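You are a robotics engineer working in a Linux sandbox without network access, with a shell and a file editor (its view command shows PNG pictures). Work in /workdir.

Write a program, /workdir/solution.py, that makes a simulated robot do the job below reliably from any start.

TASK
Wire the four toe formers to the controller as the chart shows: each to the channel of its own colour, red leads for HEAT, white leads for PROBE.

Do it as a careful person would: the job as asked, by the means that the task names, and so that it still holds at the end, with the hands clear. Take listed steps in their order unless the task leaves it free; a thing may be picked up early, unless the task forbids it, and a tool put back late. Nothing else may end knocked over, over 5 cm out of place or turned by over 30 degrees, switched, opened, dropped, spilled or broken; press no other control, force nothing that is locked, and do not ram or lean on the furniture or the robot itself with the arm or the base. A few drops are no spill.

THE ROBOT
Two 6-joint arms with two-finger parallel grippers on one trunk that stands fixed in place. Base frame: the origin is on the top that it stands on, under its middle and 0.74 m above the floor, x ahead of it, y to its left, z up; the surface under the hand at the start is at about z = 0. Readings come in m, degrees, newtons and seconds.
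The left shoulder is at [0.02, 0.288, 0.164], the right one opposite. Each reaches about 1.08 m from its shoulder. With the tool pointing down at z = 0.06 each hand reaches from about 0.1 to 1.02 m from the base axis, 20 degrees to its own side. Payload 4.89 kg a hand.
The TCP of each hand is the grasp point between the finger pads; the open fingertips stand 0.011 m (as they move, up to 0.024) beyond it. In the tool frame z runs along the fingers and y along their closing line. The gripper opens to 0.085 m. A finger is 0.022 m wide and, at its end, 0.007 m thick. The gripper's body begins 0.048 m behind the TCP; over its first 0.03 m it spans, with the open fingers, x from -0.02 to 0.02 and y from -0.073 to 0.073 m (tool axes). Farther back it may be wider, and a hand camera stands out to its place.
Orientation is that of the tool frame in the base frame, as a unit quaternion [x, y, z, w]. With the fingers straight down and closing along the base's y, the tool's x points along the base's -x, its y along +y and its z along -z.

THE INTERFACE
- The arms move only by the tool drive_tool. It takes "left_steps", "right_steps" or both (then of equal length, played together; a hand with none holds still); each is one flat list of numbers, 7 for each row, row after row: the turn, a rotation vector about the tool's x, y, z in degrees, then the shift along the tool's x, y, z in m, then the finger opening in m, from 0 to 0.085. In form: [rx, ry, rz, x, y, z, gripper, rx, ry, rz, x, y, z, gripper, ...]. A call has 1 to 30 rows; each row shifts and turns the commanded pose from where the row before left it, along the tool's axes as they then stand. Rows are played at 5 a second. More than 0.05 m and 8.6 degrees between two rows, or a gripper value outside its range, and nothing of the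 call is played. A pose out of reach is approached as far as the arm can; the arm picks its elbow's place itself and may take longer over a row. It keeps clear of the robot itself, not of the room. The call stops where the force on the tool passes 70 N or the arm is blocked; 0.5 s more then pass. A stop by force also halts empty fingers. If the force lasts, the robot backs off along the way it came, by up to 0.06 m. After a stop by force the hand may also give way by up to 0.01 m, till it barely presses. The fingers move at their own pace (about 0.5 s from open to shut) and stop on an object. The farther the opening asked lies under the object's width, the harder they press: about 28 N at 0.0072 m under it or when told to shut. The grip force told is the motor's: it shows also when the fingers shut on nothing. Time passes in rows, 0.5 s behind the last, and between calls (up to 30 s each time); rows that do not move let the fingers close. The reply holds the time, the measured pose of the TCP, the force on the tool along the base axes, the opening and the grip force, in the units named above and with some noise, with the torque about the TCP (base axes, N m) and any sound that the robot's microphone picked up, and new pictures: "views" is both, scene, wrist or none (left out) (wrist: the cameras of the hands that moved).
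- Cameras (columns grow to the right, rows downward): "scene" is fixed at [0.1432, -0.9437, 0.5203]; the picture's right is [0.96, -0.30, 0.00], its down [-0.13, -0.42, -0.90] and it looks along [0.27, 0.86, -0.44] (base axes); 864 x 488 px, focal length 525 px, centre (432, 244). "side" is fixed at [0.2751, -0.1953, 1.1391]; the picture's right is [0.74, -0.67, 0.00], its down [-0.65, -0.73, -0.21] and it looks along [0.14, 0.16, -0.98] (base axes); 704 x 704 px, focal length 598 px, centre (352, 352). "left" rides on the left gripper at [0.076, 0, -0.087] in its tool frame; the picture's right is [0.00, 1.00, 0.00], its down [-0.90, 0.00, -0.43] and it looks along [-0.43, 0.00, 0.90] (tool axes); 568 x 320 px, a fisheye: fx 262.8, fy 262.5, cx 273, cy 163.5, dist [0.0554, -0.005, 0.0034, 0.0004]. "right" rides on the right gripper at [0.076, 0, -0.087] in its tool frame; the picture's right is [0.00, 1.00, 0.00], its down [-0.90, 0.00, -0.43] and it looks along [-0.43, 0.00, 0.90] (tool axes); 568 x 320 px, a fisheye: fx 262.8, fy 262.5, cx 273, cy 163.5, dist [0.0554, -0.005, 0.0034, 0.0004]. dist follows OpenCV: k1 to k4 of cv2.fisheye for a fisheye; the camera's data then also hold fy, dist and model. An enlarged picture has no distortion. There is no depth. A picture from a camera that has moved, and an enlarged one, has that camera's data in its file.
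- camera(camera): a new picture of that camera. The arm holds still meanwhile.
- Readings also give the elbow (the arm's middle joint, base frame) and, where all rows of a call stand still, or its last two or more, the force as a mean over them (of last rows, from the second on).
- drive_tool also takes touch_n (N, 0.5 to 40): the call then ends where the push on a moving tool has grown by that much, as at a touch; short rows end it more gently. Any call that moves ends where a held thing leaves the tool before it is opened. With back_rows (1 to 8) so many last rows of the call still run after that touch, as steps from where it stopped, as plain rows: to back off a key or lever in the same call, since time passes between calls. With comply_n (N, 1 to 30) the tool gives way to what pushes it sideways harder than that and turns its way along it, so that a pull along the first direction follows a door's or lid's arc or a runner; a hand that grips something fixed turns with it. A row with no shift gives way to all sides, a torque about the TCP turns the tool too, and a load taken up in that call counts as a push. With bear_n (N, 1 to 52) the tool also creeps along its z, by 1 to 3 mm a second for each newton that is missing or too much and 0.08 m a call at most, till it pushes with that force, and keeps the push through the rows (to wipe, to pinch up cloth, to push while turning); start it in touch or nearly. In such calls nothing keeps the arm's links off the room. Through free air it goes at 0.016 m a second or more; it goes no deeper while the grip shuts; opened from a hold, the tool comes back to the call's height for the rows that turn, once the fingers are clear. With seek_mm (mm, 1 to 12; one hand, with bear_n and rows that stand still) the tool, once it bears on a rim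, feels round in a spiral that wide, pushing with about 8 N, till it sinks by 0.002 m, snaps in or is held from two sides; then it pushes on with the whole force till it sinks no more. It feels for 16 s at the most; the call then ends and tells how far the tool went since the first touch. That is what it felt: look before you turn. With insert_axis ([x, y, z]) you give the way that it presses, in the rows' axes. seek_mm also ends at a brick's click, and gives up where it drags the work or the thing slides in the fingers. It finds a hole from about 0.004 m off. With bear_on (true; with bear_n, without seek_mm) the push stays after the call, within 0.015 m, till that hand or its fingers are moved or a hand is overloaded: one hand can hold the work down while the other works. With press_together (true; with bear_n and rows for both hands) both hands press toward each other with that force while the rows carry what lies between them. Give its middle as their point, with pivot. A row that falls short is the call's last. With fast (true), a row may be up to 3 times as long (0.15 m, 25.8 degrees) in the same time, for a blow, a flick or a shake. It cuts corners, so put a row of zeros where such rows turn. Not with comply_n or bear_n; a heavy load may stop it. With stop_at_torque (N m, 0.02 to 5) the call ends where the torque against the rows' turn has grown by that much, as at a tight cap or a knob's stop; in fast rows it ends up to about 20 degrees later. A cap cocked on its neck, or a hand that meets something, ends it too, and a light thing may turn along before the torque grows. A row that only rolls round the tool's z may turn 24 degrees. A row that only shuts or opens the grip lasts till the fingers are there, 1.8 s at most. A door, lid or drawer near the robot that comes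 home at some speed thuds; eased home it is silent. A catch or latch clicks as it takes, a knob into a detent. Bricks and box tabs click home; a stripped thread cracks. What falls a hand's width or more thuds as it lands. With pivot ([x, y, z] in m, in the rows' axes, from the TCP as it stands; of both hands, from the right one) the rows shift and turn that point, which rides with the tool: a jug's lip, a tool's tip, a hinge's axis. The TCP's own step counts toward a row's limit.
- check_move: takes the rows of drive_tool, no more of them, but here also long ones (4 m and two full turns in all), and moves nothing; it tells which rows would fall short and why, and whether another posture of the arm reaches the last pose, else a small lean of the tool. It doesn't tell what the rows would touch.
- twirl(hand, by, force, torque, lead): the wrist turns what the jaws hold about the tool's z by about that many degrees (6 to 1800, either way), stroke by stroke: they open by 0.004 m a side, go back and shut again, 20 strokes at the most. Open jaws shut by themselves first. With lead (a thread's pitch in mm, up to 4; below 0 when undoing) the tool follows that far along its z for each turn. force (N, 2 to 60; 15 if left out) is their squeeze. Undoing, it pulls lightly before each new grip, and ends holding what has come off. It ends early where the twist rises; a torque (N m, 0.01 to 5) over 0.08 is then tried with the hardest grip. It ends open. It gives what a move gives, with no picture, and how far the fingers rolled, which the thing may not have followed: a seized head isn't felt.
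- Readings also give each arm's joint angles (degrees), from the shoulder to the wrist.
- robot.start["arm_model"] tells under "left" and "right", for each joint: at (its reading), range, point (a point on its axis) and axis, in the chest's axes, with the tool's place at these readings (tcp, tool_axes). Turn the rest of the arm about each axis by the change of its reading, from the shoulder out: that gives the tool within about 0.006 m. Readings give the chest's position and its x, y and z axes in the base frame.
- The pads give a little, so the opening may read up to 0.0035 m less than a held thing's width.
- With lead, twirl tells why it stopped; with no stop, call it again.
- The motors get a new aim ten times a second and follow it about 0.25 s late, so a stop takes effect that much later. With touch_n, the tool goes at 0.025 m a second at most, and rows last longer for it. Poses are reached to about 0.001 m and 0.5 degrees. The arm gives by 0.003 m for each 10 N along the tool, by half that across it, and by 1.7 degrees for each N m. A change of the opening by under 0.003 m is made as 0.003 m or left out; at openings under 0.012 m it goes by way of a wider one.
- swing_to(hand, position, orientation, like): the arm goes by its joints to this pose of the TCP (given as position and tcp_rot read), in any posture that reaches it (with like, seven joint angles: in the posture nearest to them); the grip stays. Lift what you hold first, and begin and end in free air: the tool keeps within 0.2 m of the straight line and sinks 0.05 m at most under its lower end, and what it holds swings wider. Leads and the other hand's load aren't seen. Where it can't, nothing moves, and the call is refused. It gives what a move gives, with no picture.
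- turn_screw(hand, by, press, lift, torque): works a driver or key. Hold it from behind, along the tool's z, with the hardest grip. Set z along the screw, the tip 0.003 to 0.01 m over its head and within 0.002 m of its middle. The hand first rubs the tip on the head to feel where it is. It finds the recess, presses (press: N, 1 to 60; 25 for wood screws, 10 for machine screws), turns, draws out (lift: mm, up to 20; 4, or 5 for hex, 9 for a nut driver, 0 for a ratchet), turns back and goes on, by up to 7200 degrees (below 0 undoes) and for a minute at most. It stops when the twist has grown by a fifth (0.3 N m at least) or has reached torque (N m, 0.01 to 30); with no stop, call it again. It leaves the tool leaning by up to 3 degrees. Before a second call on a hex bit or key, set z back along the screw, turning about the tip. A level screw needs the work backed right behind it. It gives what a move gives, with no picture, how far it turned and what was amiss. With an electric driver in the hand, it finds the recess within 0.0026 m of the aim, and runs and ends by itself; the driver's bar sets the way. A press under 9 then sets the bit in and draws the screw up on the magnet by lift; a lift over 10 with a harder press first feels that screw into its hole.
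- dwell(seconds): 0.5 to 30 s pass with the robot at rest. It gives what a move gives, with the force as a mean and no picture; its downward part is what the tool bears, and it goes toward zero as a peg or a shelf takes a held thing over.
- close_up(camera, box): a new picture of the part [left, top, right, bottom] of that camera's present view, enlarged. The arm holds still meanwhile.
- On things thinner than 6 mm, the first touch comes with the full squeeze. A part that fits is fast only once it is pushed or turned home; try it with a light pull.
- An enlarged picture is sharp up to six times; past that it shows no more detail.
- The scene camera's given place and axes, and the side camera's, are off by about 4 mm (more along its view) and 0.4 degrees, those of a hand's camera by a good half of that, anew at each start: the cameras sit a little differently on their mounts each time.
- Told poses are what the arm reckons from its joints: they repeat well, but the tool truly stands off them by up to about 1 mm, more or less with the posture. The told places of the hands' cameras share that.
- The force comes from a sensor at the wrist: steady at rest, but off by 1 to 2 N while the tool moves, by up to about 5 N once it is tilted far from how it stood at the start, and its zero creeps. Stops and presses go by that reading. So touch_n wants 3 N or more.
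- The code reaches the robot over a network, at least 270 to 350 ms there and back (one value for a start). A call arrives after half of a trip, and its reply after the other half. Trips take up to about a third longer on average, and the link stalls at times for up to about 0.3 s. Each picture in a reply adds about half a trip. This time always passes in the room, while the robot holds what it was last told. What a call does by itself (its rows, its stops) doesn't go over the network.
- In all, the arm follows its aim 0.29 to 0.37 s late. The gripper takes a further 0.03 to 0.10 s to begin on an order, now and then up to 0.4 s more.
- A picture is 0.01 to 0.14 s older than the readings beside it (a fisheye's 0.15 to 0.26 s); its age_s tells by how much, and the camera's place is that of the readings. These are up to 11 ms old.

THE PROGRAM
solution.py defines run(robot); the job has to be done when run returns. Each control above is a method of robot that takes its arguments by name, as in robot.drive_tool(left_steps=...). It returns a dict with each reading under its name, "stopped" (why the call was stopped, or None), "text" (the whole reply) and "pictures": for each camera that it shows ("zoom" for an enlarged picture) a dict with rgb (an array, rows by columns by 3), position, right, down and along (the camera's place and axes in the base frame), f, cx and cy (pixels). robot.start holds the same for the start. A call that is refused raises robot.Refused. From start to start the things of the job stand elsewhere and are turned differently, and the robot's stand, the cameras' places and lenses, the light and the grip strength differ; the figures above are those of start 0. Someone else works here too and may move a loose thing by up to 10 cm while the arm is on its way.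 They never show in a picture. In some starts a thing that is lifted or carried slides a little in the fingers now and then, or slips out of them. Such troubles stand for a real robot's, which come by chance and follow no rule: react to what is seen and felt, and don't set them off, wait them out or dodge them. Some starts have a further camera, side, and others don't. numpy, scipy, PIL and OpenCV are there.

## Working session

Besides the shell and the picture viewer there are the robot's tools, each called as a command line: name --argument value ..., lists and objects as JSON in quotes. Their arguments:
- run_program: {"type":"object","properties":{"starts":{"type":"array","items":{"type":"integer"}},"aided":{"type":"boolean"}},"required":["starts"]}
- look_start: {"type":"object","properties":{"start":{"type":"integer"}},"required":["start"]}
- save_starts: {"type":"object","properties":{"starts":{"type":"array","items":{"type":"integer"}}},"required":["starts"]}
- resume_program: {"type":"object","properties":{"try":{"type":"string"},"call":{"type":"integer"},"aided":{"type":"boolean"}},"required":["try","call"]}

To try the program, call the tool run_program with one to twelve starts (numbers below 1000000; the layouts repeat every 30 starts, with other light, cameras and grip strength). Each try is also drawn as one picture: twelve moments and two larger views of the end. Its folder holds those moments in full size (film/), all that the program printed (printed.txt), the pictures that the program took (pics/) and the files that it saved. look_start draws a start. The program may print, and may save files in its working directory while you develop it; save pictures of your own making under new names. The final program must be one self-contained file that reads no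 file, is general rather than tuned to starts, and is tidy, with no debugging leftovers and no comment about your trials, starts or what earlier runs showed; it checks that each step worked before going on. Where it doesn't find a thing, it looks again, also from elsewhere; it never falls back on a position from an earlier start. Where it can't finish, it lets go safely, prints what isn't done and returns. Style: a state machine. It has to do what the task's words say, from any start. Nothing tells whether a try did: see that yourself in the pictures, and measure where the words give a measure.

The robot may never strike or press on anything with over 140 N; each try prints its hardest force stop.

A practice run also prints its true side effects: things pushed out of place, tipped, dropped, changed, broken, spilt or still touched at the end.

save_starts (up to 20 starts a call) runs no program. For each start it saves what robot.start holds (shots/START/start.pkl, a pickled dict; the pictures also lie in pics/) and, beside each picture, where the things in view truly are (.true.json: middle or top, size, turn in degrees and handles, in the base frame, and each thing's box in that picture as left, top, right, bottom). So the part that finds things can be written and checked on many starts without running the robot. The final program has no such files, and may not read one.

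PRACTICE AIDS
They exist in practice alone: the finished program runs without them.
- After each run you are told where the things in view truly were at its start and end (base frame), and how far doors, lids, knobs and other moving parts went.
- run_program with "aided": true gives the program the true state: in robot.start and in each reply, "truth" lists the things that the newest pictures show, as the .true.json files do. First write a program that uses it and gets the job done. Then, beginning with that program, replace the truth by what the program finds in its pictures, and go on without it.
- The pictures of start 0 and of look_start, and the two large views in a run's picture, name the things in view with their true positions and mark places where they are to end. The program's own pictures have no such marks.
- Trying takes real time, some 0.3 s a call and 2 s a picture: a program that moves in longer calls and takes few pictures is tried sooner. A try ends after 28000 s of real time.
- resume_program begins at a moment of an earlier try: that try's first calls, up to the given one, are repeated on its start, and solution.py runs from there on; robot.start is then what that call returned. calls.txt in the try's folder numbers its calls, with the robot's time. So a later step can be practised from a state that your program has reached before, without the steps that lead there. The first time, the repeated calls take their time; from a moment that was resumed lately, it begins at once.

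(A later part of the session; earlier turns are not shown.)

```bash
cd /workdir; cat src/e_bench.py src/d_panel.py src/c_calib.py
```

```text
# ---------------------------------------------------------------- plugs and leads

@dataclass(eq=False)
class Plug:
    """A plug as seen from above: the middle of its body and where its pin points."""
    kind: str
    centre: np.ndarray
    yaw: float
    score: float = 1.0
    cable: np.ndarray = None    # its cable's run from the tail on, where that has been traced
    mate: "Plug" = None         # the plug at the other end

    def at(self, along, across=0.0):
        ahead, left = heading_axes(self.yaw)
        return self.centre + np.multiply.outer(along, ahead) + np.multiply.outer(across, left)

    def turn(self, pitch):
        """The rotation from its own frame, were its pin pitched up so far."""
        return Rotation.from_euler("ZY", [self.yaw, -pitch], degrees=True)

    @property
    def tail(self):
        return self.at(-BODY_LENGTH / 2 - BOOT_LENGTH)

    def local(self, points):
        """How far points lie ahead of the middle, and how far to its left."""
        ahead, left = heading_axes(self.yaw)
        return (points - self.centre) @ ahead, (points - self.centre) @ left

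    @property
    def curl(self):
        """The angle through which its cable turns to the left; the left plug of a lead has about 180."""
        run = np.diff(self.cable[::4], axis=0)
        return wrap(np.diff(np.degrees(np.arctan2(run[:, 1], run[:, 0])))).sum()

    def outline(self, cable=0.0):
        """Points on top of the body, the pin, the boot and so much of the cable."""
        body = lattice(span(-0.013, 0.013, 0.0026), [-0.006, 0, 0.006])
        slim = np.concatenate([span(-0.024 - cable, -0.016, 0.004), span(0.016, 0.014 + PIN_LENGTH[self.kind], 0.004)])
        return np.concatenate([self.at(*body.T) + PLUG_TOP / 2 * UP, self.at(slim) + 0.003 * UP])


def other_kind(kind):
    return KINDS[1 - KINDS.index(kind)]


class Bench:
    """A part of the bench seen from one place: maps of how red and how white each spot of it is."""

    def __init__(self, pictures, low, high, step, row):
        self.low, self.step, self.eye = np.array(low[:2]), step, pictures[0].position
        xs, ys = (np.arange(low[i], high[i], step) for i in (0, 1))
        self.grid = lattice(xs, ys, [PLUG_TOP / 2]).reshape(len(xs), len(ys), 3)
        self.maps = {kind: np.zeros(self.grid.shape[:2], np.float32) for kind in KINDS}
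        self.seen = np.zeros(self.grid.shape[:2], bool)
        open_bench = ~row.hides(self.grid, self.eye)
        for picture in pictures:
            rgb, inside = picture.warp(self.grid)
            inside &= open_bench
            if not inside.any():
                continue
            red, white, on_bench = self.colours(blur(rgb, 0.6), inside)
            fresh = on_bench & ~self.seen
            self.maps["red"][fresh], self.maps["white"][fresh] = red[fresh], white[fresh]
            self.seen |= fresh
        edge = np.ones((int(0.002 / step) | 1,) * 2)
        self.hidden = {kind: np.minimum(cv2.dilate(self.maps[other_kind(kind)], edge), 1 - self.maps[kind]) for kind in KINDS}

    def colours(self, rgb, inside):
        """How red and how much paler than the bench round about each spot is, and which spots show the bench."""
        def local_median(image):
            small = cv2.resize(image, None, fx=self.step / 0.002, fy=self.step / 0.002, interpolation=cv2.INTER_AREA)
            level = cv2.medianBlur(np.clip(small, 1, 250).astype(np.uint8), 35).astype(np.float32)
            return cv2.resize(blur(level, 3.0), image.shape[::-1])

        red, pale = redness(rgb), rgb.min(-1)
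        usual = np.median(pale[inside])
        level = local_median(np.where(inside & (red < 0.1), pale, usual))
        reach = int(0.04 / self.step) | 1
        off_bench = cv2.dilate((level < 0.6 * usual).astype(np.uint8), np.ones((reach, reach))) > 0
        level = local_median(np.where(inside & (pale > 0.92 * level), pale, level))
        full = np.minimum(0.2, 0.6 * np.log(259 / level))
        return red, np.clip((np.log(pale / level) / full - 0.25) / 0.75, 0, 1), inside & ~off_bench

    def value(self, image, points):
        uv = (points[..., 1::-1] - self.low[::-1]) / self.step
        return map_coordinates(image, [uv[..., 1], uv[..., 0]], order=1, mode="constant")

    def flatten(self, point):
        """Where a raised point appears in the maps."""
        return self.eye + (point - self.eye) * (self.eye[2] - PLUG_TOP / 2) / (self.eye[2] - point[..., 2:])

    def plug_score(self, kind, poses):
        """How well a plug's outline fits at each (x, y, yaw); a cable of the other colour may hide a part of it."""
        turn = np.radians(poses[:, 2:])
        ahead, left = np.hstack([np.cos(turn), np.sin(turn)]), np.hstack([-np.sin(turn), np.cos(turn)])
        slant = (poses[:, :2] - self.eye[:2]) / self.eye[2]
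        flanks = 0.4 * PLUG_TOP * np.abs(np.column_stack([(slant * ahead).sum(1), (slant * left).sum(1)]))

        def part(along, across, outside=False, maps=self.maps):
            local = lattice(along, across) / 1000
            local = local + (outside or kind == "red") * np.sign(local) * flanks[:, None]
            points = poses[:, None, :2] + local[..., :1] * ahead[:, None] + local[..., 1:] * left[:, None]
            return self.value(maps[kind], points).mean(1)

        body_spots = [-12.5, -8, -4, 0, 4, 8, 12.5], [-5.5, -2, 2, 5.5]
        boot_spots = [-16, -19, -22], [-1.5, 0, 1.5]
        hidden = part(*body_spots, maps=self.hidden)
        body = part(*body_spots) / np.maximum(1 - hidden, 0.45) - 0.3 * hidden
        boot = part(*boot_spots) + 0.4 * part(*boot_spots, maps=self.hidden)
        sides = part([-12, -6, 0, 6, 12], [-8.5, 8.5], True)
        ends = (part([15.5], [-6, -4, 4, 6], True) + part([-16, -18], [-6.5, 6.5], True)) / 2
        pin = part([17, 20, 23], [-1.5, 0, 1.5], True)
        return 0.8 * body + 0.2 * boot - 0.3 * sides - 0.3 * ends - 0.1 * pin

    def fit_plug(self, kind, poses):
        """The plug that fits best at or next to one of the poses."""
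        near = poses[np.argmax(self.plug_score(kind, poses))] + lattice(*[span(-0.002, 0.002, 0.0004)] * 2, span(-9, 9, 1.5))
        fit = self.plug_score(kind, near)
        x, y, yaw = near[fit > fit.max() - 0.02].mean(0)
        return Plug(kind, np.array([x, y, PLUG_TOP / 2]), wrap(yaw), float(fit.max()))

    def find_again(self, plug):
        """A plug near the place where it was seen before."""
        poses = [*plug.centre[:2], plug.yaw] + lattice(*[span(-0.008, 0.008, 0.001)] * 2, span(-20, 20, 5))
        return self.fit_plug(plug.kind, poses)

    def find_cable(self, place):
        """A place on a cable, given like a plug, shifted sideways onto the middle of the nearest cable of its colour."""
        shifts = span(-0.012, 0.012, 0.0005)
        patch = place.at(*lattice(span(-0.008, 0.008, 0.002), span(-0.002, 0.002, 0.001)).T)
        fit = self.value(self.maps[place.kind], patch + shifts[:, None, None] * heading_axes(place.yaw)[1]).mean(1)
        return Plug(place.kind, place.at(0.0, shifts[np.argmax(fit - 20 * np.abs(shifts))]), place.yaw)

    def find_plugs(self, kind):
        """The plugs of one colour that lie on the bench, the clearest first."""
        size = (int(0.009 / self.step) | 1,) * 2
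        own, hidden = cv2.blur(self.maps[kind], size), cv2.blur(self.hidden[kind], size)
        stride = int(round(0.002 / self.step))
        spots = self.grid[::stride, ::stride][((own + hidden > 0.7) & (own > 0.2))[::stride, ::stride], :2]
        yaws = np.arange(-180.0, 180.0, 10.0)
        poses = np.column_stack([np.repeat(spots, len(yaws), 0), np.tile(yaws, len(spots))])
        scores = self.plug_score(kind, poses)
        plugs = []
        while len(poses) and scores.max() > 0.35:
            plug = self.fit_plug(kind, poses[[np.argmax(scores)]])
            if plug.score > 0.45:
                plugs.append(plug)
            along, across = plug.local(poses * [1, 1, 0])
            keep = (np.abs(along) > 0.024) | (np.abs(across) > 0.012)
            poses, scores = poses[keep], scores[keep]
        return sorted(plugs, key=lambda plug: -plug.score)

    def trace(self, start, ends):
        """Follows the cable of one plug. For each end: the cost of reaching it, and the way there."""
        own = blur(self.maps[start.kind], 0.001 / self.step)
        other = blur(self.maps[other_kind(start.kind)], 0.001 / self.step)
        toll = np.clip(1 - own / 0.75, 0, 1) * np.where(self.seen, 1 - 0.8 * np.clip(2 * other, 0, 1), 0.5)
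        stride, turns = 0.004, np.radians([0, -3, 3, -7, 7, -12, 12, -18, 18, -26, 26, -40, 40])
        tails = np.array([end.tail[:2] for end in ends])
        facing = np.radians([end.yaw for end in ends])
        paths, cost, open_way = start.tail[None, None, :2], np.zeros(1), None
        angle = np.radians([start.yaw + 180.0])
        best = [(np.inf, None)] * len(ends)
        for count in range(1, int((CABLE_LENGTH + 0.04) / stride)):
            parent = np.repeat(np.arange(len(cost)), len(turns))
            bend = np.tile(turns, len(cost))
            angle = angle[parent] + bend
            place = paths[parent, -1] + stride * np.column_stack([np.cos(angle), np.sin(angle)])
            cost = cost[parent] + 1.0 - self.value(1 - toll, place) + 2.5 * bend ** 2
            order = np.argsort(cost)
            cells = np.column_stack([place / 0.002, angle % (2 * np.pi) / 0.2]).astype(int)[order]
            first = np.unique(cells @ [1 << 20, 1 << 8, 1], return_index=True)[1]
            keep = order[np.sort(first)[:300]]
            paths = np.concatenate([paths[parent[keep]], place[keep, None]], 1)
            angle, cost = angle[keep], cost[keep]
            if count * stride < CABLE_LENGTH:
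                open_way = paths[0]
            miss = np.linalg.norm(paths[:, -1, None] - tails, axis=2)
            total = (cost[:, None] + (miss / 0.004) ** 2 + 4 * (1 - np.cos(angle[:, None] - facing))
                     + abs(count * stride - CABLE_LENGTH) / 0.008)
            for i, j in enumerate(total.argmin(0)):
                if total[j, i] < best[i][0]:
                    best[i] = (float(total[j, i]), paths[j])
        return best, open_way

    def clutter(self, plug):
        """A map of everything but the given plug and the start of its cable."""
        along, across = plug.local(self.grid)
        slant = (plug.centre - self.eye) / self.eye[2]
        extra = 0.002 + PLUG_TOP / 2 * np.abs(np.array(heading_axes(plug.yaw)) @ slant)
        body = (np.abs(along) < BODY_LENGTH / 2 + extra[0]) & (np.abs(across) < BODY_WIDTH / 2 + extra[1])
        ends = (np.abs(along) < 0.03) & (np.abs(across) < np.where(along < 0, 0.004, 0.002) + extra[1])
        red = np.where((body | ends) & (plug.kind == "red"), 0, self.maps["red"])
        white = np.where((body & (plug.kind == "white")) | (ends & ~body), 0, self.maps["white"])
        return np.maximum(red, white) > 0.5

    def area(self, mask, place, back, front, half_width):
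        """The area in square mm that a mask covers within a box round a plug, or round a place given like one."""
        along, across = place.local(self.grid[mask])
        return np.sum((back < along) & (along < front) & (np.abs(across) < half_width)) * (self.step * 1000) ** 2

    def crowding(self, clutter, place, along, opening):
        """The area that clutter covers between and under the fingers of a grasp."""
        return self.area(clutter, place, along - PAD_HALF_WIDTH - 0.003, along + PAD_HALF_WIDTH + 0.003, opening / 2 + 0.005)

    def bare_spots(self, pose):
        """Places near a pose where the shut fingers can come down on no cable, the best first."""
        ahead, left = heading_axes(pose.yaw)
        shifts = lattice(*[span(-0.036, 0.036, 0.003)] * 2)
        footprint = lattice(span(-0.014, 0.014, 0.002), span(-0.010, 0.010, 0.002))
        points = pose.tip + (shifts[:, None] + footprint) @ np.array([ahead, left])
        covered = self.value(np.maximum(*self.maps.values()), points).mean(1)
        cost = 0.5 * covered + np.linalg.norm(shifts, axis=1) + 0.5 * np.maximum(shifts[:, 0], 0)
        return pose.tip + shifts[np.argsort(cost)] @ np.array([ahead, left])

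    def clearance(self, clutter):
        """A map of the distance to the nearest clutter or unseen spot."""
        return cv2.distanceTransform((self.seen & ~clutter).astype(np.uint8), cv2.DIST_L2, 3) * self.step

    def stroke(self, way, width):
        """A map of the band along a way."""
        band = np.zeros(self.seen.shape, np.uint8)
        pixels = ((way[:, 1::-1] - self.low[::-1]) / self.step).round().astype(np.int32)
        return cv2.polylines(band, [pixels], False, 1, int(width / self.step)) > 0

    def is_overlain(self, plug):
        """Whether a cable of the other colour lies on top of a plug's cable."""
        way = np.linspace(plug.cable[:-1], plug.cable[1:], 4).reshape(-1, 2)
        return self.value(self.maps[other_kind(plug.kind)] - self.maps[plug.kind], way).max() > 0.6

    def shows_seated(self, plug):
        """Whether a plug's colour shows where it would sit in its socket."""
        points = plug.at(*lattice(span(-0.013, -0.005, 0.002), [-0.004, -0.002, 0, 0.002, 0.004]).T)
        return self.value(self.maps[plug.kind], self.flatten(points + 0.005 * UP)).mean() > 0.3


def side_by_side(a, b):
    return gap(a.centre, b.centre) < 0.06 and abs(wrap(a.yaw - b.yaw)) < 25


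def pairings(items, costs):
    """All ways to pair off the items, with their costs; an item may stay single."""
    if not items:
        yield 0.0, []
        return
    first, rest = items[0], items[1:]
    for cost, pairs in pairings(rest, costs):
        yield cost + SINGLE_COST, pairs
    for other in rest:
        if costs[first, other] < 2 * SINGLE_COST:
            for cost, pairs in pairings([item for item in rest if item != other], costs):
                yield cost + costs[first, other], [(first, other)] + pairs


def find_mates(bench, plugs):
    """Pairs off plugs of one colour by their cables."""
    ends = list(enumerate(plugs))
    for i, plug in enumerate(plugs):
        twin = Plug(plug.kind, plug.centre, wrap(plug.yaw + 180.0))
        if bench.plug_score(plug.kind, np.array([[*plug.centre[:2], twin.yaw]]))[0] > plug.score - 0.18:
            ends.append((i, twin))      # which end holds the cable is in doubt
    ways = {}
    for i, start in ends:
        found, start.cable = bench.trace(start, [end for _, end in ends])
        for (j, end), (cost, way) in zip(ends, found):
            if cost < ways.get((i, j), [UNTRACED_COST])[0]:
                ways[i, j], ways[j, i] = (cost, start.yaw, way), (cost, end.yaw, way[::-1])
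    costs = {}
    for (i, a), (j, b) in itertools.combinations(enumerate(plugs), 2):
        doubt = max(0.0, 0.68 - a.score) + max(0.0, 0.68 - b.score)
        costs[i, j] = ways.get((i, j), [UNTRACED_COST])[0] - 5.0 * side_by_side(a, b) + 40.0 * doubt
    pairs = min(pairings(list(range(len(plugs))), costs), key=lambda option: option[0])[1]
    for i, j in pairs + [pair[::-1] for pair in pairs]:
        plugs[i].mate = plugs[j]
        if (i, j) in ways:
            _, plugs[i].yaw, plugs[i].cable = ways[i, j]


# ---------------------------------------------------------------- sockets

@dataclass(eq=False)
class Port:
    """The HEAT and PROBE sockets of one former or one channel."""
    sockets: dict
    colour: np.ndarray
    seen_from: float

    @property
    def middle(self):
        return (self.sockets["red"] + self.sockets["white"]) / 2


def circle(radius):
    """Points round the origin on a face that looks at the robot."""
    angle = np.radians(np.arange(0, 360, 30))
    return radius * np.column_stack([0 * angle, np.cos(angle), np.sin(angle)])


def find_hole(picture, guess, kind, reach):
    """The middle of a socket's hole near a guess, and how much darker than its rim it is."""
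    places = guess + lattice(*[span(-reach, reach, 0.0002)] * 2, [0])
    light = np.log(picture.rgb[..., 0])
    rim, hole = (sample(light, picture.project(places[:, None] + circle(HOLE_RADIUS[kind] + step))).mean(1)
                 for step in (0.0008, -0.0008))
    return places[np.argmax(rim - hole)], float(np.max(rim - hole))


def find_ports(picture):
    """The pairs of a red and a white socket in view: their sockets and the colour round them."""
    eye = picture.position
    half = np.array([0, SOCKET_PITCH / 2, 0])
    places = lattice(span(eye[0] + 0.08, eye[0] + 0.40, 0.001), span(eye[1] - 0.26, eye[1] + 0.26, 0.001),
                     [SOCKET_HEIGHT])
    red, pale = redness(picture.rgb), np.log(picture.rgb.min(-1))
    places = places[sample(red, picture.project(places + half + [0, 0.0065, 0])) > 0.5]

    def ring(image, offset, radius):
        return sample(image, picture.project(places[:, None] + offset + circle(radius)))

    red_ring = np.sort(ring(red, half, 0.0065), 1)[:, :6].mean(1) - ring(red, half, 0.013).mean(1)
    white_ring = np.sort(ring(pale, -half, 0.006), 1)[:, :6].mean(1)
    surround = np.maximum(ring(pale, -half, 0.0005).mean(1), np.median(ring(pale, -half, 0.0125), 1))
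    score = np.minimum(red_ring, white_ring - surround)

    ports = []
    while len(places) and score.max() > 0.3:
        middle = places[np.argmax(score)]
        sockets = {kind: find_hole(picture, middle + side * half, kind, 0.003)[0] for kind, side in zip(KINDS, (1, -1))}
        spots = middle + lattice([0], span(-0.002, 0.002, 0.001), span(-0.006, 0.006, 0.002))
        paint = picture.warp(spots[None])[0][0].mean(0)
        white = picture.warp((sockets["white"] + circle(0.006))[None])[0][0].mean(0)
        if picture.warp((middle + circle(0.026))[None])[1].all():
            ports.append(Port(sockets, paint / white / np.linalg.norm(paint / white), gap(middle, eye)))
        keep = np.linalg.norm(places - middle, axis=1) > 0.035
        places, score = places[keep], score[keep]
    return ports


class Row:
    """The controller and the formers, which stand side by side with their sockets towards the robot."""

    def __init__(self, ports):
        self.ports = ports
        places = np.array([port.middle for port in ports])
        self.middle = places.mean(0)
        slope = np.polyfit(places[:, 1], places[:, 0], 1)[0]
        self.yaw = yaw_of([1.0, -slope])
        self.ahead, self.left = heading_axes(self.yaw)
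        self.half_width = np.abs(self.across(places)).max() + 0.04

    def depth(self, points):
        return (points - self.middle) @ self.ahead

    def across(self, points):
        return (points - self.middle) @ self.left

    def point(self, depth, across, z):
        return at_height(self.middle, z) + np.multiply.outer(depth, self.ahead) + np.multiply.outer(across, self.left)

    def height(self, points):
        """How high the housings stand at these places."""
        depth, across = self.depth(points), np.abs(self.across(points))
        within = (depth > -0.002) & (across < self.half_width)
        return within * np.where(across < 0.135, 0.102, np.where(depth > 0.025, 0.175, 0.072))

    def hides(self, points, eye):
        """Whether the housings stand between an eye and points on the bench."""
        sight = (eye - points) / (eye[2] - points[..., 2:])
        return np.any([self.height(points + sight * z) > z for z in (0.0, 0.03, 0.065, 0.095)], axis=0)

    def roof(self):
        """Points on top of the housings."""
        local = lattice(span(0.002, 0.11, 0.006), span(0.001 - self.half_width, self.half_width - 0.001, 0.006))
        points = self.middle + local @ np.array([self.ahead, self.left])
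        points[:, 2] = self.height(points)
        return points


def merge_ports(ports):
    """Keeps each port once, as seen from nearest."""
    kept = []
    for port in sorted(ports, key=lambda port: port.seen_from):
        if all(gap(port.middle, other.middle) > 0.03 for other in kept):
            kept.append(port)
    return kept


def pair_by_colour(ports):
    """The ports in twos of one colour, or None unless each has just one such partner."""
    pairs = [(a, b) for a, b in itertools.combinations(ports, 2) if np.linalg.norm(a.colour - b.colour) < 0.1]
    return pairs if len(pairs) == FORMERS and len(set(itertools.chain(*pairs))) == 2 * FORMERS else None


# ---------------------------------------------------------------- hand camera

def pad_edges(opening):
    """Points on the outline of the finger pads (tool frame), and for each a step to its brighter side."""
    inner, outer = opening / 2 - 0.0002, opening / 2 + PAD_THICKNESS
    back, tip, root = PAD_HALF_WIDTH, PAD_REACH, PAD_REACH - PAD_LENGTH
    edges = [((back - 0.0016, inner + 0.001, tip - 0.0005), (back - 0.0016, outer - 0.001, tip - 0.0005), (1, 0, 1)),
             ((-back, inner, tip - 0.008), (-back, inner, root + 0.003), (0, -1, 0)),
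             ((-0.006, inner, tip), (0.006, inner, tip), (0, -1, 0)),
             ((back, inner + 0.003, root), (back, outer - 0.001, root), (0, 0, 1))]
    points, steps = [], []
    for (start, end, step), side in itertools.product(edges, (1, -1)):
        points.append(np.linspace(start, end, 8) * [1, side, 1])
        steps.append(np.tile(np.array(step) * [1, side, 1], (8, 1)))
    return np.concatenate(points), np.concatenate(steps) * 0.0003


def camera_offset(picture, position, rotation, opening):
    """How far the camera truly sits from its told place (tool frame), judged by the finger pads."""
    points, steps = pad_edges(opening)
    light = np.log(picture.rgb.mean(-1))

    def contrast(image, offsets):
        def level(where):
            seen = rotation.apply((where[None] - offsets[:, None]).reshape(-1, 3)) + position
            return sample(image, picture.project(seen)).reshape(len(offsets), -1)
        return np.clip(level(points + steps) - level(points - steps), -0.1, 0.5).mean(1)

    coarse = lattice(*[span(-0.008, 0.008, 0.0005)] * 3)
    best = coarse[np.argmax(contrast(blur(light, 3.0), coarse))]
    fine = best + lattice(*[span(-0.0012, 0.0012, 0.0001)] * 3)
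    score = contrast(blur(light, 1.2), fine)
    return fine[np.argmax(score)], float(score.max())


def plug_edges():
    """Points on a held plug as its hand camera sees it (the plug's frame), and a step to the stronger side of each.

    Returned with them: which edges are outlines of its colour rather than shading, and which vanish when it dips steeply.
    """
    arc = np.radians(span(30, 150, 40))
    edges = [((13.2, y, 6.35), (-0.4, 0, -0.4), True, False) for y in span(-4, 4, 1)]                   # nose
    edges += [((-13.0, y, 6.6), (-0.8, 0, -0.8), False, True) for y in span(-4, 4, 1)]                  # back
    edges += [((-14.0, 4.6 * c, 4.6 * s), (0, 0.5 * c, 0.5 * s), False, False) for c, s in zip(np.cos(arc), np.sin(arc))]
    for side in (1, -1):
        edges += [((x, side * (6.5 + 0.15 * x), 0), (0, -0.35 * side, 0), True, True) for x in span(-24, -20, 1)]   # boot
        edges += [((-13.1, side * y, -6.2), (0.4, 0, 0.4), True, False) for y in span(4.6, 5.8, 0.4)]   # lower corners
    points, steps, outline, shy = map(np.array, zip(*edges))
    return points / 1000, steps / 1000, outline, shy


def find_held(picture, plug):
    """The middle and the pitch of a held plug, given where it would be had it lain flat.

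    The twist of its cable can make a plug lie with its tail in the air, and it is then gripped like that.
    """
    points, steps, outline, shy = plug_edges()
    light = blur(np.log(picture.rgb), 1.5)
    shifts = span(-0.005, 0.005, 0.00025)
    fits = []
    for pitch in span(-32, 14, 2):
        slope = np.sin(np.radians(pitch))
        lift = max(0.011 * abs(slope), -(BODY_LENGTH / 2 + PIN_LENGTH[plug.kind]) * slope - 0.005)
        centres = plug.at(shifts) + lift * UP
        inner, outer = (picture.project(centres[:, None] + plug.turn(pitch).apply(points + step)) for step in (steps, -steps))
        change = np.stack([sample(channel, inner) - sample(channel, outer) for channel in np.moveaxis(light, -1, 0)], -1)
        colour = change[..., 0] - change[..., 1] if plug.kind == "red" else change.max(-1)
        evidence = np.tanh(np.where(outline, colour / 0.45, change.mean(-1) / 0.3))
        evidence += shy * ramp(-18 - pitch, 8) * (0.25 - evidence)
        fit = evidence.mean(1) - 0.033 * (shifts / 0.003) ** 2
        fits.append((fit.max(), centres[np.argmax(fit)], pitch))
    return max(fits, key=lambda fit: fit[0])[1:]
```

```bash
cd /workdir; cat dev/hooks.py; cat dev/mk.sh dev/sum.sh dev/st.sh dev/lg.sh dev/ed.py; dev/lg.sh 024 17 296 330
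```

```text
# ======== development hooks
import pickle, base64, time as _time
np.set_printoptions(precision=1, suppress=True, linewidth=200)
RESUME=None; ONE_SIDE=False; MAXCALLS=700
class Proxy:
    def __init__(s,robot): s._r=robot; s.n=0; s.t=0; s.start=robot.start; s.Refused=robot.Refused
    def __getattr__(s,k):
        f=getattr(s._r,k)
        def g(**a):
            s.n+=1; r=f(**a); s.t=r.get('time',s.t)
            if k=='drive_tool':
                h='left' if 'left_steps' in a else 'right'
                p=np.array(r[h+'_position'])+Rotation.from_quat(r[h+'_tcp_rot']).apply([0,0,PAD_REACH])
                L('   #%d %s n%d %s tip%s F%s w%.1f'%(s.n,h[0],len(a[h+'_steps'])//7,','.join(x[:5] for x in a if x not in('views',h+'_steps','insert_axis','bear_n')),p*1e3,np.array(r[h+'_contact_force']),r[h+'_grip_width']*1e3),(r['stopped'] or '').split('): ')[-1].split(';')[0][:70],*[l.split(': ')[-1] for l in r['text'].split('\n') if l.startswith('heard') or 'went since' in l])
            if k=='check_move' and 'short' in r['text']: L('   #%d check'%s.n,r['text'][:110])
            return r
        return g
def L(*a):
    with open('log.txt','a') as f: print(*a,file=f)
def print(*a,file=None,**k):
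    import builtins
    if file is None: L('!!',*a)
    else: builtins.print(*a,file=file,**k)
def describe(W):
    S=W.step; ad=lambda p:'(%.0f,%.0f)'%(W.side*W.row.across(p)*1e3,-W.row.depth(p)*1e3)
    return ' '.join(['aside '+S.plug.kind if not S.link else S.link.name+(' 2nd' if S.tethered else ' 1st'),ad(S.plug.centre),'%d'%(W.side*S.plug.yaw),'%.2f'%S.plug.score,'curl %d'%(W.side*S.plug.curl),'mate '+ad(S.plug.mate.centre) if S.plug.mate else 'single','d%.1f'%W.difficulty(S.plug)])
def draw(B,W,plugs,name,ways=True):
    im=np.dstack([np.maximum(B.maps['red'],B.maps['white']),B.maps['white'],np.maximum(B.maps['white'],0.3*~B.seen)]); im=(im*200).astype(np.uint8).copy()
    px=lambda P:tuple(int(v) for v in ((np.array(P)[1::-1]-B.low[::-1])/B.step).round())
    for p in plugs:
        cv2.line(im,px(p.centre),px(p.at(0.025)),(0,255,0),1)
        if p.score<0.72: cv2.putText(im,'%.2f'%p.score,px(p.at(0.04,-0.015)),0,0.4,(0,255,255))
        if ways and p.mate: cv2.polylines(im,[np.array([px(q) for q in p.cable])],False,(0,120,255),1)
    if W.step and ways: cv2.circle(im,px(W.step.plug.centre),20,(255,255,0))
    cv2.imwrite(name,im[...,::-1])
_cv=Wiring.close_view
def close_view(self,p,y):
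    self._close=_cv(self,p,y); return self._close
Wiring.close_view=close_view
_fh=find_held
def find_held(picture,plug):
    c,d=_fh(picture,plug); L('  held dip %d shift %.1f'%(d,plug.local(c)[0]*1e3)); return c,d
def run(robot):
    P=Proxy(robot)
    state=State.CALIBRATE
    if RESUME:
        d=min([pickle.loads(base64.b64decode(r)) for r in RESUME],key=lambda d:sum(np.linalg.norm(d['arms'][s]['position']-robot.start[h+'_position']) for s,h in((1,'left'),(-1,'right'))))
        P.n=d['n']; P.start={**d['start'],**{k:v for k,v in robot.start.items() if k not in('pictures','arm_model')}}
        for l in d['links']: l['postponed']=False
        d['w']['fruitless_looks']=d['w']['setbacks']=0
        W=Wiring(P); state=State.SURVEY
        for s in (1,-1): W.arms[s].__dict__.update(d['arms'][s])
        W.row=Row.__new__(Row); W.row.__dict__.update(d['row'])
        W.links=[Link(**{**l,'sockets':[Socket(**x) for x in l['sockets']]}) for l in d['links']]
        W.__dict__.update(d['w'])
    else: W=Wiring(P)
    st={k:v for k,v in P.start.items() if k!='pictures'}; st['pictures']={h:{**P.start['pictures'][h],'rgb':np.zeros((320,568,0))} for h in('left','right')}
    t0=W.turn; nstart=P.n
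    t00=_time.process_time()
    while state is not None:
        if state is State.SURVEY:
            pickle.dump(dict(n=P.n,start=st,arms={s:{k:v for k,v in a.__dict__.items() if k in('position','rotation','opening','eye','eye_axes','eye_error')} for s,a in W.arms.items()},
              row={k:v for k,v in W.row.__dict__.items() if k!='ports'},links=[{**{k:v for k,v in l.__dict__.items() if k!='loop'},'sockets':[x.__dict__ for x in l.sockets]} for l in W.links],
              w={k:W.__dict__[k] for k in SAVED}),open('state_%03d.pkl'%P.n,'wb'))
        L('%s #%d t%.0f'%(state.name,P.n,P.t)); n0=P.n; old=state
        state=getattr(W,state.name.lower())()
        if old is State.VERIFY and ONE_SIDE and state is State.SURVEY and W.turn>t0: state=None
        if P.n>nstart+MAXCALLS: state=None
        if old is State.CHOOSE:
            draw(W.bench,W,W.loose,'b_%03d.png'%n0)
            if state is State.INSPECT: L('  ->',describe(W))
        if old is State.VERIFY and W.bench: draw(W.bench,W,[],'b_%03dv.png'%n0,False)
        if old is State.INSPECT and state is not State.PINCH:
            draw(W._close,W,[W.step.plug],'c_%03d.png'%n0,False)
            if state is State.TAKE: L('  grasp',W.step.plug.centre[:2]*1e3,round(W.step.plug.yaw),'along %.0f'%(W.step.plug.local(W.grasp.pose.tip)[0]*1e3),W.grasp.opening,W.grasp.pose.tilt,'z%.1f'%(W.grasp.pose.tip[2]*1e3),'entry' if W.grasp.entry else '',np.array(W.step.plug.local(W.grasp.entry.tip))*1e3 if W.grasp.entry else '','%.2f'%W.step.plug.score)
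    L('END filled',sum(s.filled for s in W.sockets()),'t%.0f'%P.t,'cpu %.0f'%(_time.process_time()-t00))
SAVED=('turn','setbacks','laid_aside','fruitless_looks','troubles')
#!/bin/bash
# mk.sh [RUN:START:CALL ...]  -> solution.py with development hooks
cd /workdir; dev/build.sh; cat dev/sol.py dev/hooks.py > solution.py
if [ -n "$1" ]; then echo "ONE_SIDE=True; MAXCALLS=${MAXCALLS:-170}; RESUME=[" >> solution.py
for a in "$@"; do IFS=: read r s c <<< "$a"; echo "'$(base64 -w0 runs/${r}_start$s/state_$(printf %03d $c).pkl)'," >> solution.py; done; echo "]" >> solution.py; fi
python3 -c "import solution"
#!/bin/bash
for d in $(ls -d /workdir/runs/$1_start* | sort -t t -k4 -n); do echo "== $(basename $d) $(tail -1 $d/log.txt | cut -c1-100) $(grep -c . $d/printed.txt)"; awk '/^[A-Z_]+ #/{st=$2} /^!!/{print "   ",st,$0}' $d/log.txt | cut -c1-100 | head -${2:-12}; done
#!/bin/bash
# st.sh RUN START from to : step overview
awk -v a=$3 -v b=$4 '/^[A-Z_]+ #/{st=$2; n=substr($2,2)+0} /^(  ->|!!|VERIFY|PUT_DOWN|  held dip -?[0-9][0-9])/{if(n>=a&&n<=b)print st,$0}' /workdir/runs/$1_start$2/log.txt | sed -e 's/   ->//' -e 's/!! A [a-z]* plug/!!/' -e 's/, so its cable is taken//' | cut -c1-90
#!/bin/bash
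# lg.sh RUN START from to
awk -v a=$3 -v b=$4 '{ if (match($0,/#[0-9]+/)) n=substr($0,RSTART+1,RLENGTH-1)+0; if (n>=a && n<=b) print }' /workdir/runs/$1_start$2/log.txt | sed -E 's/row [0-9]+ \((left|right) hand\): //; s/it sank and bears again.*the comm//; s/the (left|right) tool went since the first touch://' | cut -c1-170
def sub(path, old, new, count=1):
    s=open(path).read(); assert s.count(old)>=1, (path, old[:60]); open(path,'w').write(s.replace(old,new,count))
def between(path, a, b, new):
    s=open(path).read(); i=s.index(a); j=s.index(b,i) if b else len(s); open(path,'w').write(s[:i]+new+s[j:])
H,G,C,D,B,A,J=['/workdir/src/'+n+'.py' for n in('a_head','b_geom','c_calib','d_panel','e_bench','f_arm','h_job')]; P='/workdir/src/g_plan.py'; K='/workdir/dev/hooks.py'
TAKE #296 t650
   #297 r n6  tip[ 535.6 -545.9   24.3] F[-0.6 -2.  -0.7] w22.0 
   #298 r n8 touch tip[ 535.7 -545.7    8.2] F[ 0.5 -1.8  0.9] w22.0 the force on the tool changed by as much as was asked
   #299 r n3  tip[ 535.7 -545.9    9.5] F[ 0.3 -1.8 -0.1] w22.0 
!! A white plug could not be taken.
   #300 r n2  tip[ 535.6 -545.9    9.4] F[ 0.2 -1.5 -0.1] w22.0 
   #301 r n2  tip[ 535.7 -545.7   39.5] F[ 0.5 -1.3 -0.9] w22.0 
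   #302 r n29 touch tip[ 535.7 -546.3  210.9] F[-0.4 -1.3 -0.8] w22.0 
SURVEY #302 t667
   #303 r n10  tip[ 367.7 -329.9  397.1] F[ 0.3 -1.5 -0.2] w85.2 
CHOOSE #305 t670
  -> blue PROBE 1st (504,-69) -32 0.90 curl 68 mate (502,191) d1.2
INSPECT #305 t670
   #306 r n10  tip[ 599.9 -543.1  228. ] F[-0.4 -0.8 -0.4] w26.4 
  grasp [ 534.  -580.9] 33 along -1 0.022 12.0 z4.5 entry [ -1. -18.] 1.00
TAKE #308 t676
   #309 r n6  tip[ 542.2 -597.1   42.3] F[-1.2 -1.  -0.2] w0.0 
   #310 r n9 touch tip[ 532.5 -581.3   18.8] F[ 0.1 -1.1 -0.4] w0.0 
   #311 r n2  tip[ 532.6 -581.5   19.1] F[ 0.2 -1.1 -0.4] w22.0 
   #312 r n6 touch tip[ 532.8 -581.7   14.5] F[ 0.4 -1.  -0.1] w22.0 the force on the tool changed by as much as was asked
   #313 r n3  tip[ 532.9 -581.8   15.8] F[ 0.3 -0.8  0.2] w22.0 
!! A white plug could not be taken.
   #314 r n2  tip[ 532.8 -581.8   15.8] F[ 0.1 -0.9 -0.1] w22.0 
   #315 r n2  tip[ 532.6 -581.6   45.5] F[-0.5 -1.3 -0.6] w22.0 
   #316 r n28 touch tip[ 532.5 -581.6  208.5] F[-0.8 -1.4 -0.3] w22.0 
SURVEY #316 t696
   #317 r n10  tip[ 368.1 -327.8  394.4] F[ 0.3 -2.1  0.1] w85.2 
CHOOSE #319 t699
  -> blue PROBE 1st (453,-65) -46 0.80 curl 91 mate (453,167) d0.5
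INSPECT #319 t699
   #320 r n9  tip[ 584.5 -476.6  225.8] F[-0.4 -1.2  0.1] w25.6 
CHOOSE #321 t704
  -> blue PROBE 1st (487,-53) -41 0.89 curl 78 mate (502,191) d1.5
INSPECT #321 t704
   #322 r n3  tip[ 576.1 -514.7  226.3] F[ 0.6 -0.9  0.1] w25.6 
  grasp [ 517.5 -562.8] 44 along -7 0.022 12.0 z8.0 entry [ -7. -18.] 1.00
TAKE #324 t706
   #325 r n6  tip[ 524.6 -580.4   40.8] F[-1.  -0.6  0.3] w0.0 
   #326 r n9 touch tip[ 512.3 -567.6   17.2] F[-0.2 -1.  -0.3] w0.0 
   #327 r n2  tip[ 512.3 -567.6   17.2] F[-0.4 -0.7 -0.2] w22.0 
   #328 r n5 touch tip[ 512.4 -568.1   15.2] F[-1.  -1.   0.2] w22.0 the force on the tool changed by as much as was asked
   #329 r n3  tip[ 512.6 -568.2   16.4] F[-0.8 -1.1  0.1] w22.0 
!! A white plug could not be taken.
   #330 r n2  tip[ 512.6 -568.2   16.3] F[-1.2 -0.9  0. ] w22.0 
```

```bash
cd /workdir; dev/st.sh 024 17 200 420; ls runs/024_start17 | tr '\n' ' ' | cut -c1-1500; cat dev/sh.py
```

```text
#215 yellow HEAT 1st (-83,82) 7 0.80 curl -5 mate (-37,330) d1.1
#234 yellow HEAT 2nd (77,153) -73 0.90 curl -113 mate (213,4) d1.5
#249 VERIFY #249 t550
#257 blue HEAT 1st (425,81) 37 0.81 curl 178 mate (385,54) d0.4
#276 blue HEAT 2nd (101,171) -77 0.92 curl -100 mate (283,3) d1.1
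#293 blue PROBE 1st (467,-73) -36 0.85 curl 81 mate (453,167) d0.5
#296 !! could not be taken.
#305 blue PROBE 1st (504,-69) -32 0.90 curl 68 mate (502,191) d1.2
#308 !! could not be taken.
#319 blue PROBE 1st (453,-65) -46 0.80 curl 91 mate (453,167) d0.5
#321 blue PROBE 1st (487,-53) -41 0.89 curl 78 mate (502,191) d1.5
#324 !! could not be taken.
#335 blue PROBE 1st (439,-40) -58 0.90 curl 104 mate (454,167) d0.4
#338 !! could not be taken.
#349 blue PROBE 1st (474,-39) -49 0.93 curl 83 mate (502,192) d2.1
#352 !! could not be taken.
#363 blue PROBE 1st (427,-17) -67 0.90 curl 112 mate (453,167) d0.4
#366 !! could not be taken.
#377 blue PROBE 1st (461,-23) -57 0.91 curl 94 mate (502,192) d1.2
#380 !! could not be taken.
#391 blue PROBE 1st (418,2) -72 0.87 curl 116 mate (453,167) d0.4
#393 blue PROBE 1st (451,-1) -63 0.81 curl 101 mate (502,192) d2.6
#414 blue PROBE 2nd (171,179) -74 0.95 curl -102 mate (315,3) d2.0
b_017.png b_034.png b_051.png b_069.png b_069v.png b_073.png b_090.png b_107.png b_126.png b_143.png b_162.png b_179.png b_198.png b_215.png b_234.png b_249v.png b_257.png b_276.png b_293.png b_305.png b_319.png b_321.png b_335.png b_349.png b_363.png b_377.png b_391.png b_393.png b_414.png b_432.png b_451.png b_468.png b_475.png b_482.png b_499.png b_512.png b_558.png b_587.png b_602v.png c_017.png c_034.png c_051.png c_073.png c_090.png c_107.png c_126.png c_143.png c_162.png c_179.png c_198.png c_215.png c_234.png c_257.png c_276.png c_293.png c_305.png c_319.png c_321.png c_335.png c_349.png c_363.png c_377.png c_391.png c_393.png c_414.png c_432.png c_451.png c_468.png c_475.png c_499.png c_512.png c_558.png c_587.png calls.txt film film.png log.txt pics printed.txt solution.py state_014.pkl state_030.pkl state_047.pkl state_065.pkl state_070.pkl state_086.pkl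 state_103.pkl state_122.pkl state_139.pkl state_158.pkl state_175.pkl state_194.pkl state_211.pkl state_230.pkl state_249.pkl state_254.pkl state_272.pkl state_289.pkl state_302.pkl state_316.pkl state_332.pkl state_346.pkl state_360.pkl state_374.pkl state_388.pkl state_410.pkl state_428.pkl state_447.pkl state_464.pkl state_495.pkl state_509.pkl state_554.pkl state_583.pkl state_602.pkl 
"""sh.py [-c cols] [-s size] RUN:START:item ...   item = z<call> (zoom at/after call), b<call>, c<call>, f (film)"""
import sys, glob, re, os; sys.path.insert(0,'/workdir/dev')
import cv2, numpy as np
a=sys.argv[1:]; cols=4; size=420
while a[0].startswith('-'):
    if a[0]=='-c': cols=int(a[1])
    if a[0]=='-s': size=int(a[1])
    a=a[2:]
ims=[]
for spec in a:
    run,st,items=spec.split(':'); d=f'/workdir/runs/{run}_start{st}'
    calls=[int(re.match(r'\s*(\d+)',l).group(1)) for l in open(d+'/calls.txt') if 'close_up' in l]
    zs=sorted(glob.glob(d+'/pics/*_zoom.png'),key=lambda f:int(os.path.basename(f).split('_')[0])); calls=calls[len(calls)-len(zs):]
    for it in items.split(','):
        n=int(it[1:])
        if it[0]=='z': k=next(i for i,c in enumerate(calls) if c>=n); f=zs[k]; it='z%d'%calls[k]
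        else: f=min(glob.glob(d+f'/{it[0]}_*.png'),key=lambda f:abs(int(re.findall(r'_(\d+)v?\.png',f)[0])-n))
        im=cv2.imread(f)
        if it[0]=='b': im=im[40:510,20:780]
        s=size/im.shape[0]; im=cv2.resize(im,None,fx=s,fy=s,interpolation=cv2.INTER_AREA if s<1 else cv2.INTER_LINEAR)
        cv2.putText(im,f'{st}:{it}',(4,size-8),0,0.55,(0,255,255),1); ims.append(im[:size])
rows=[np.hstack(ims[i:i+cols]) for i in range(0,len(ims),cols)]; W=max(r.shape[1] for r in rows)
if os.path.exists('/workdir/v/a.png'): os.remove('/workdir/v/a.png')
cv2.imwrite('/workdir/v/a.png',np.vstack([np.pad(r,((0,0),(0,W-r.shape[1]),(0,0))) for r in rows]))
```

```bash
cd /workdir; python3 dev/sh.py -s 400 -c 4 024:17:z294,z306,z322,z336,z350,z364,z378,z394
```

```text
(no output)
```

View /workdir/v/a.png

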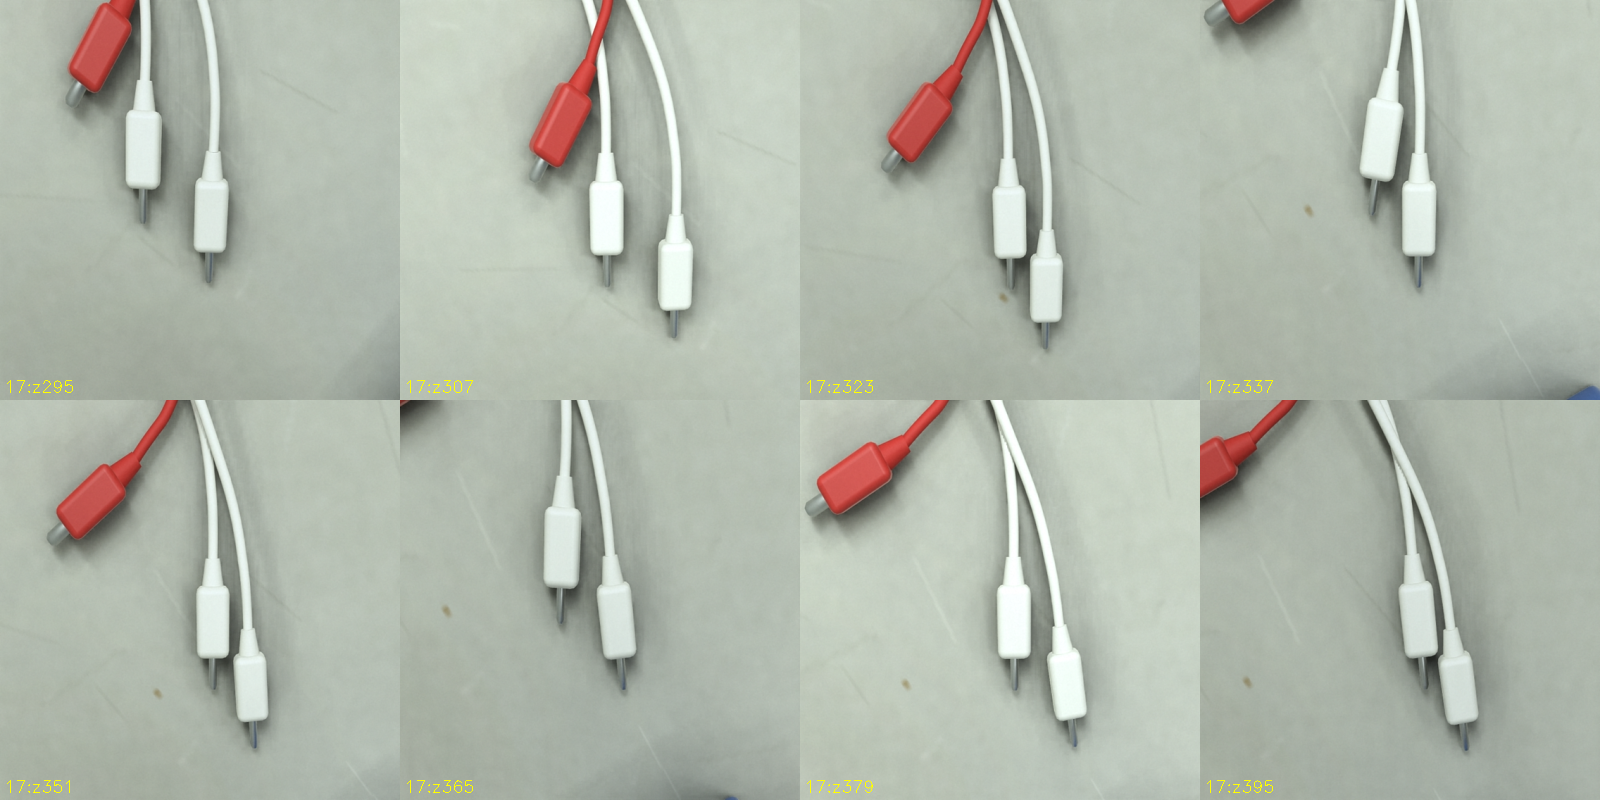

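```bash
cd /workdir; python3 dev/sh.py -s 300 -c 3 024:17:b34,b51,b257 024:10:b34,b51,b260 024:11:b34,b51,b260 024:15:b34,b51,b260; for s in 17 10 11 15; do echo == $s; dev/st.sh 024 $s 0 300 | grep -E "aside|VERIFY"; done
```

```text
== 17
#17 aside white (76,112) 8 0.98 curl 179 mate (28,105) d0.1
#34 aside red (185,61) -22 0.93 curl 179 mate (140,79) d0.2
#51 aside white (268,128) 0 0.95 curl 179 mate (219,129) d1.0
#69 VERIFY #69 t157
#73 aside white (83,104) 14 0.96 curl 175 mate (36,94) d0.1
#90 aside red (174,59) -30 0.91 curl 179 mate (133,85) d0.9
#249 VERIFY #249 t550
== 10
#17 aside white (82,46) -10 0.99 curl 174 mate (36,65) d0.8
#34 aside white (249,162) 1 0.94 curl 178 mate (201,160) d1.7
#53 aside red (177,69) 15 0.81 curl 213 mate (192,82) d2.2
#55 aside red (192,82) 47 0.81 curl -204 mate (177,69) d3.2
#57 aside red (177,69) 15 0.81 curl 213 mate (192,82) d7.2
#74 VERIFY #74 t169
#78 aside white (54,109) 0 0.96 curl 178 mate (5,108) d0.1
#95 aside red (189,117) -11 0.93 curl 181 mate (142,127) d0.2
#252 VERIFY #252 t573
== 11
#17 aside white (87,102) -1 0.98 curl 179 mate (39,101) d0.1
#34 aside red (222,52) 7 0.92 curl 184 mate (175,45) d0.2
#51 aside white (264,134) 16 0.95 curl 178 mate (217,120) d1.1
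#69 VERIFY #69 t165
#73 aside white (50,105) 5 0.93 curl 179 mate (2,100) d0.1
#91 aside red (160,53) 0 0.91 curl 178 mate (112,55) d0.2
#267 VERIFY #267 t621
== 15
#17 aside white (50,142) 0 0.99 curl 186 mate (17,122) d0.7
#34 aside red (145,141) 42 0.87 curl 182 mate (109,122) d0.1
#51 aside white (258,162) 7 0.94 curl 178 mate (210,156) d1.8
#70 VERIFY #70 t156
#74 aside white (77,92) -3 0.96 curl 177 mate (29,94) d0.1
#91 aside white (166,48) -9 0.99 curl 179 mate (118,55) d0.2
#250 VERIFY #250 t552
```

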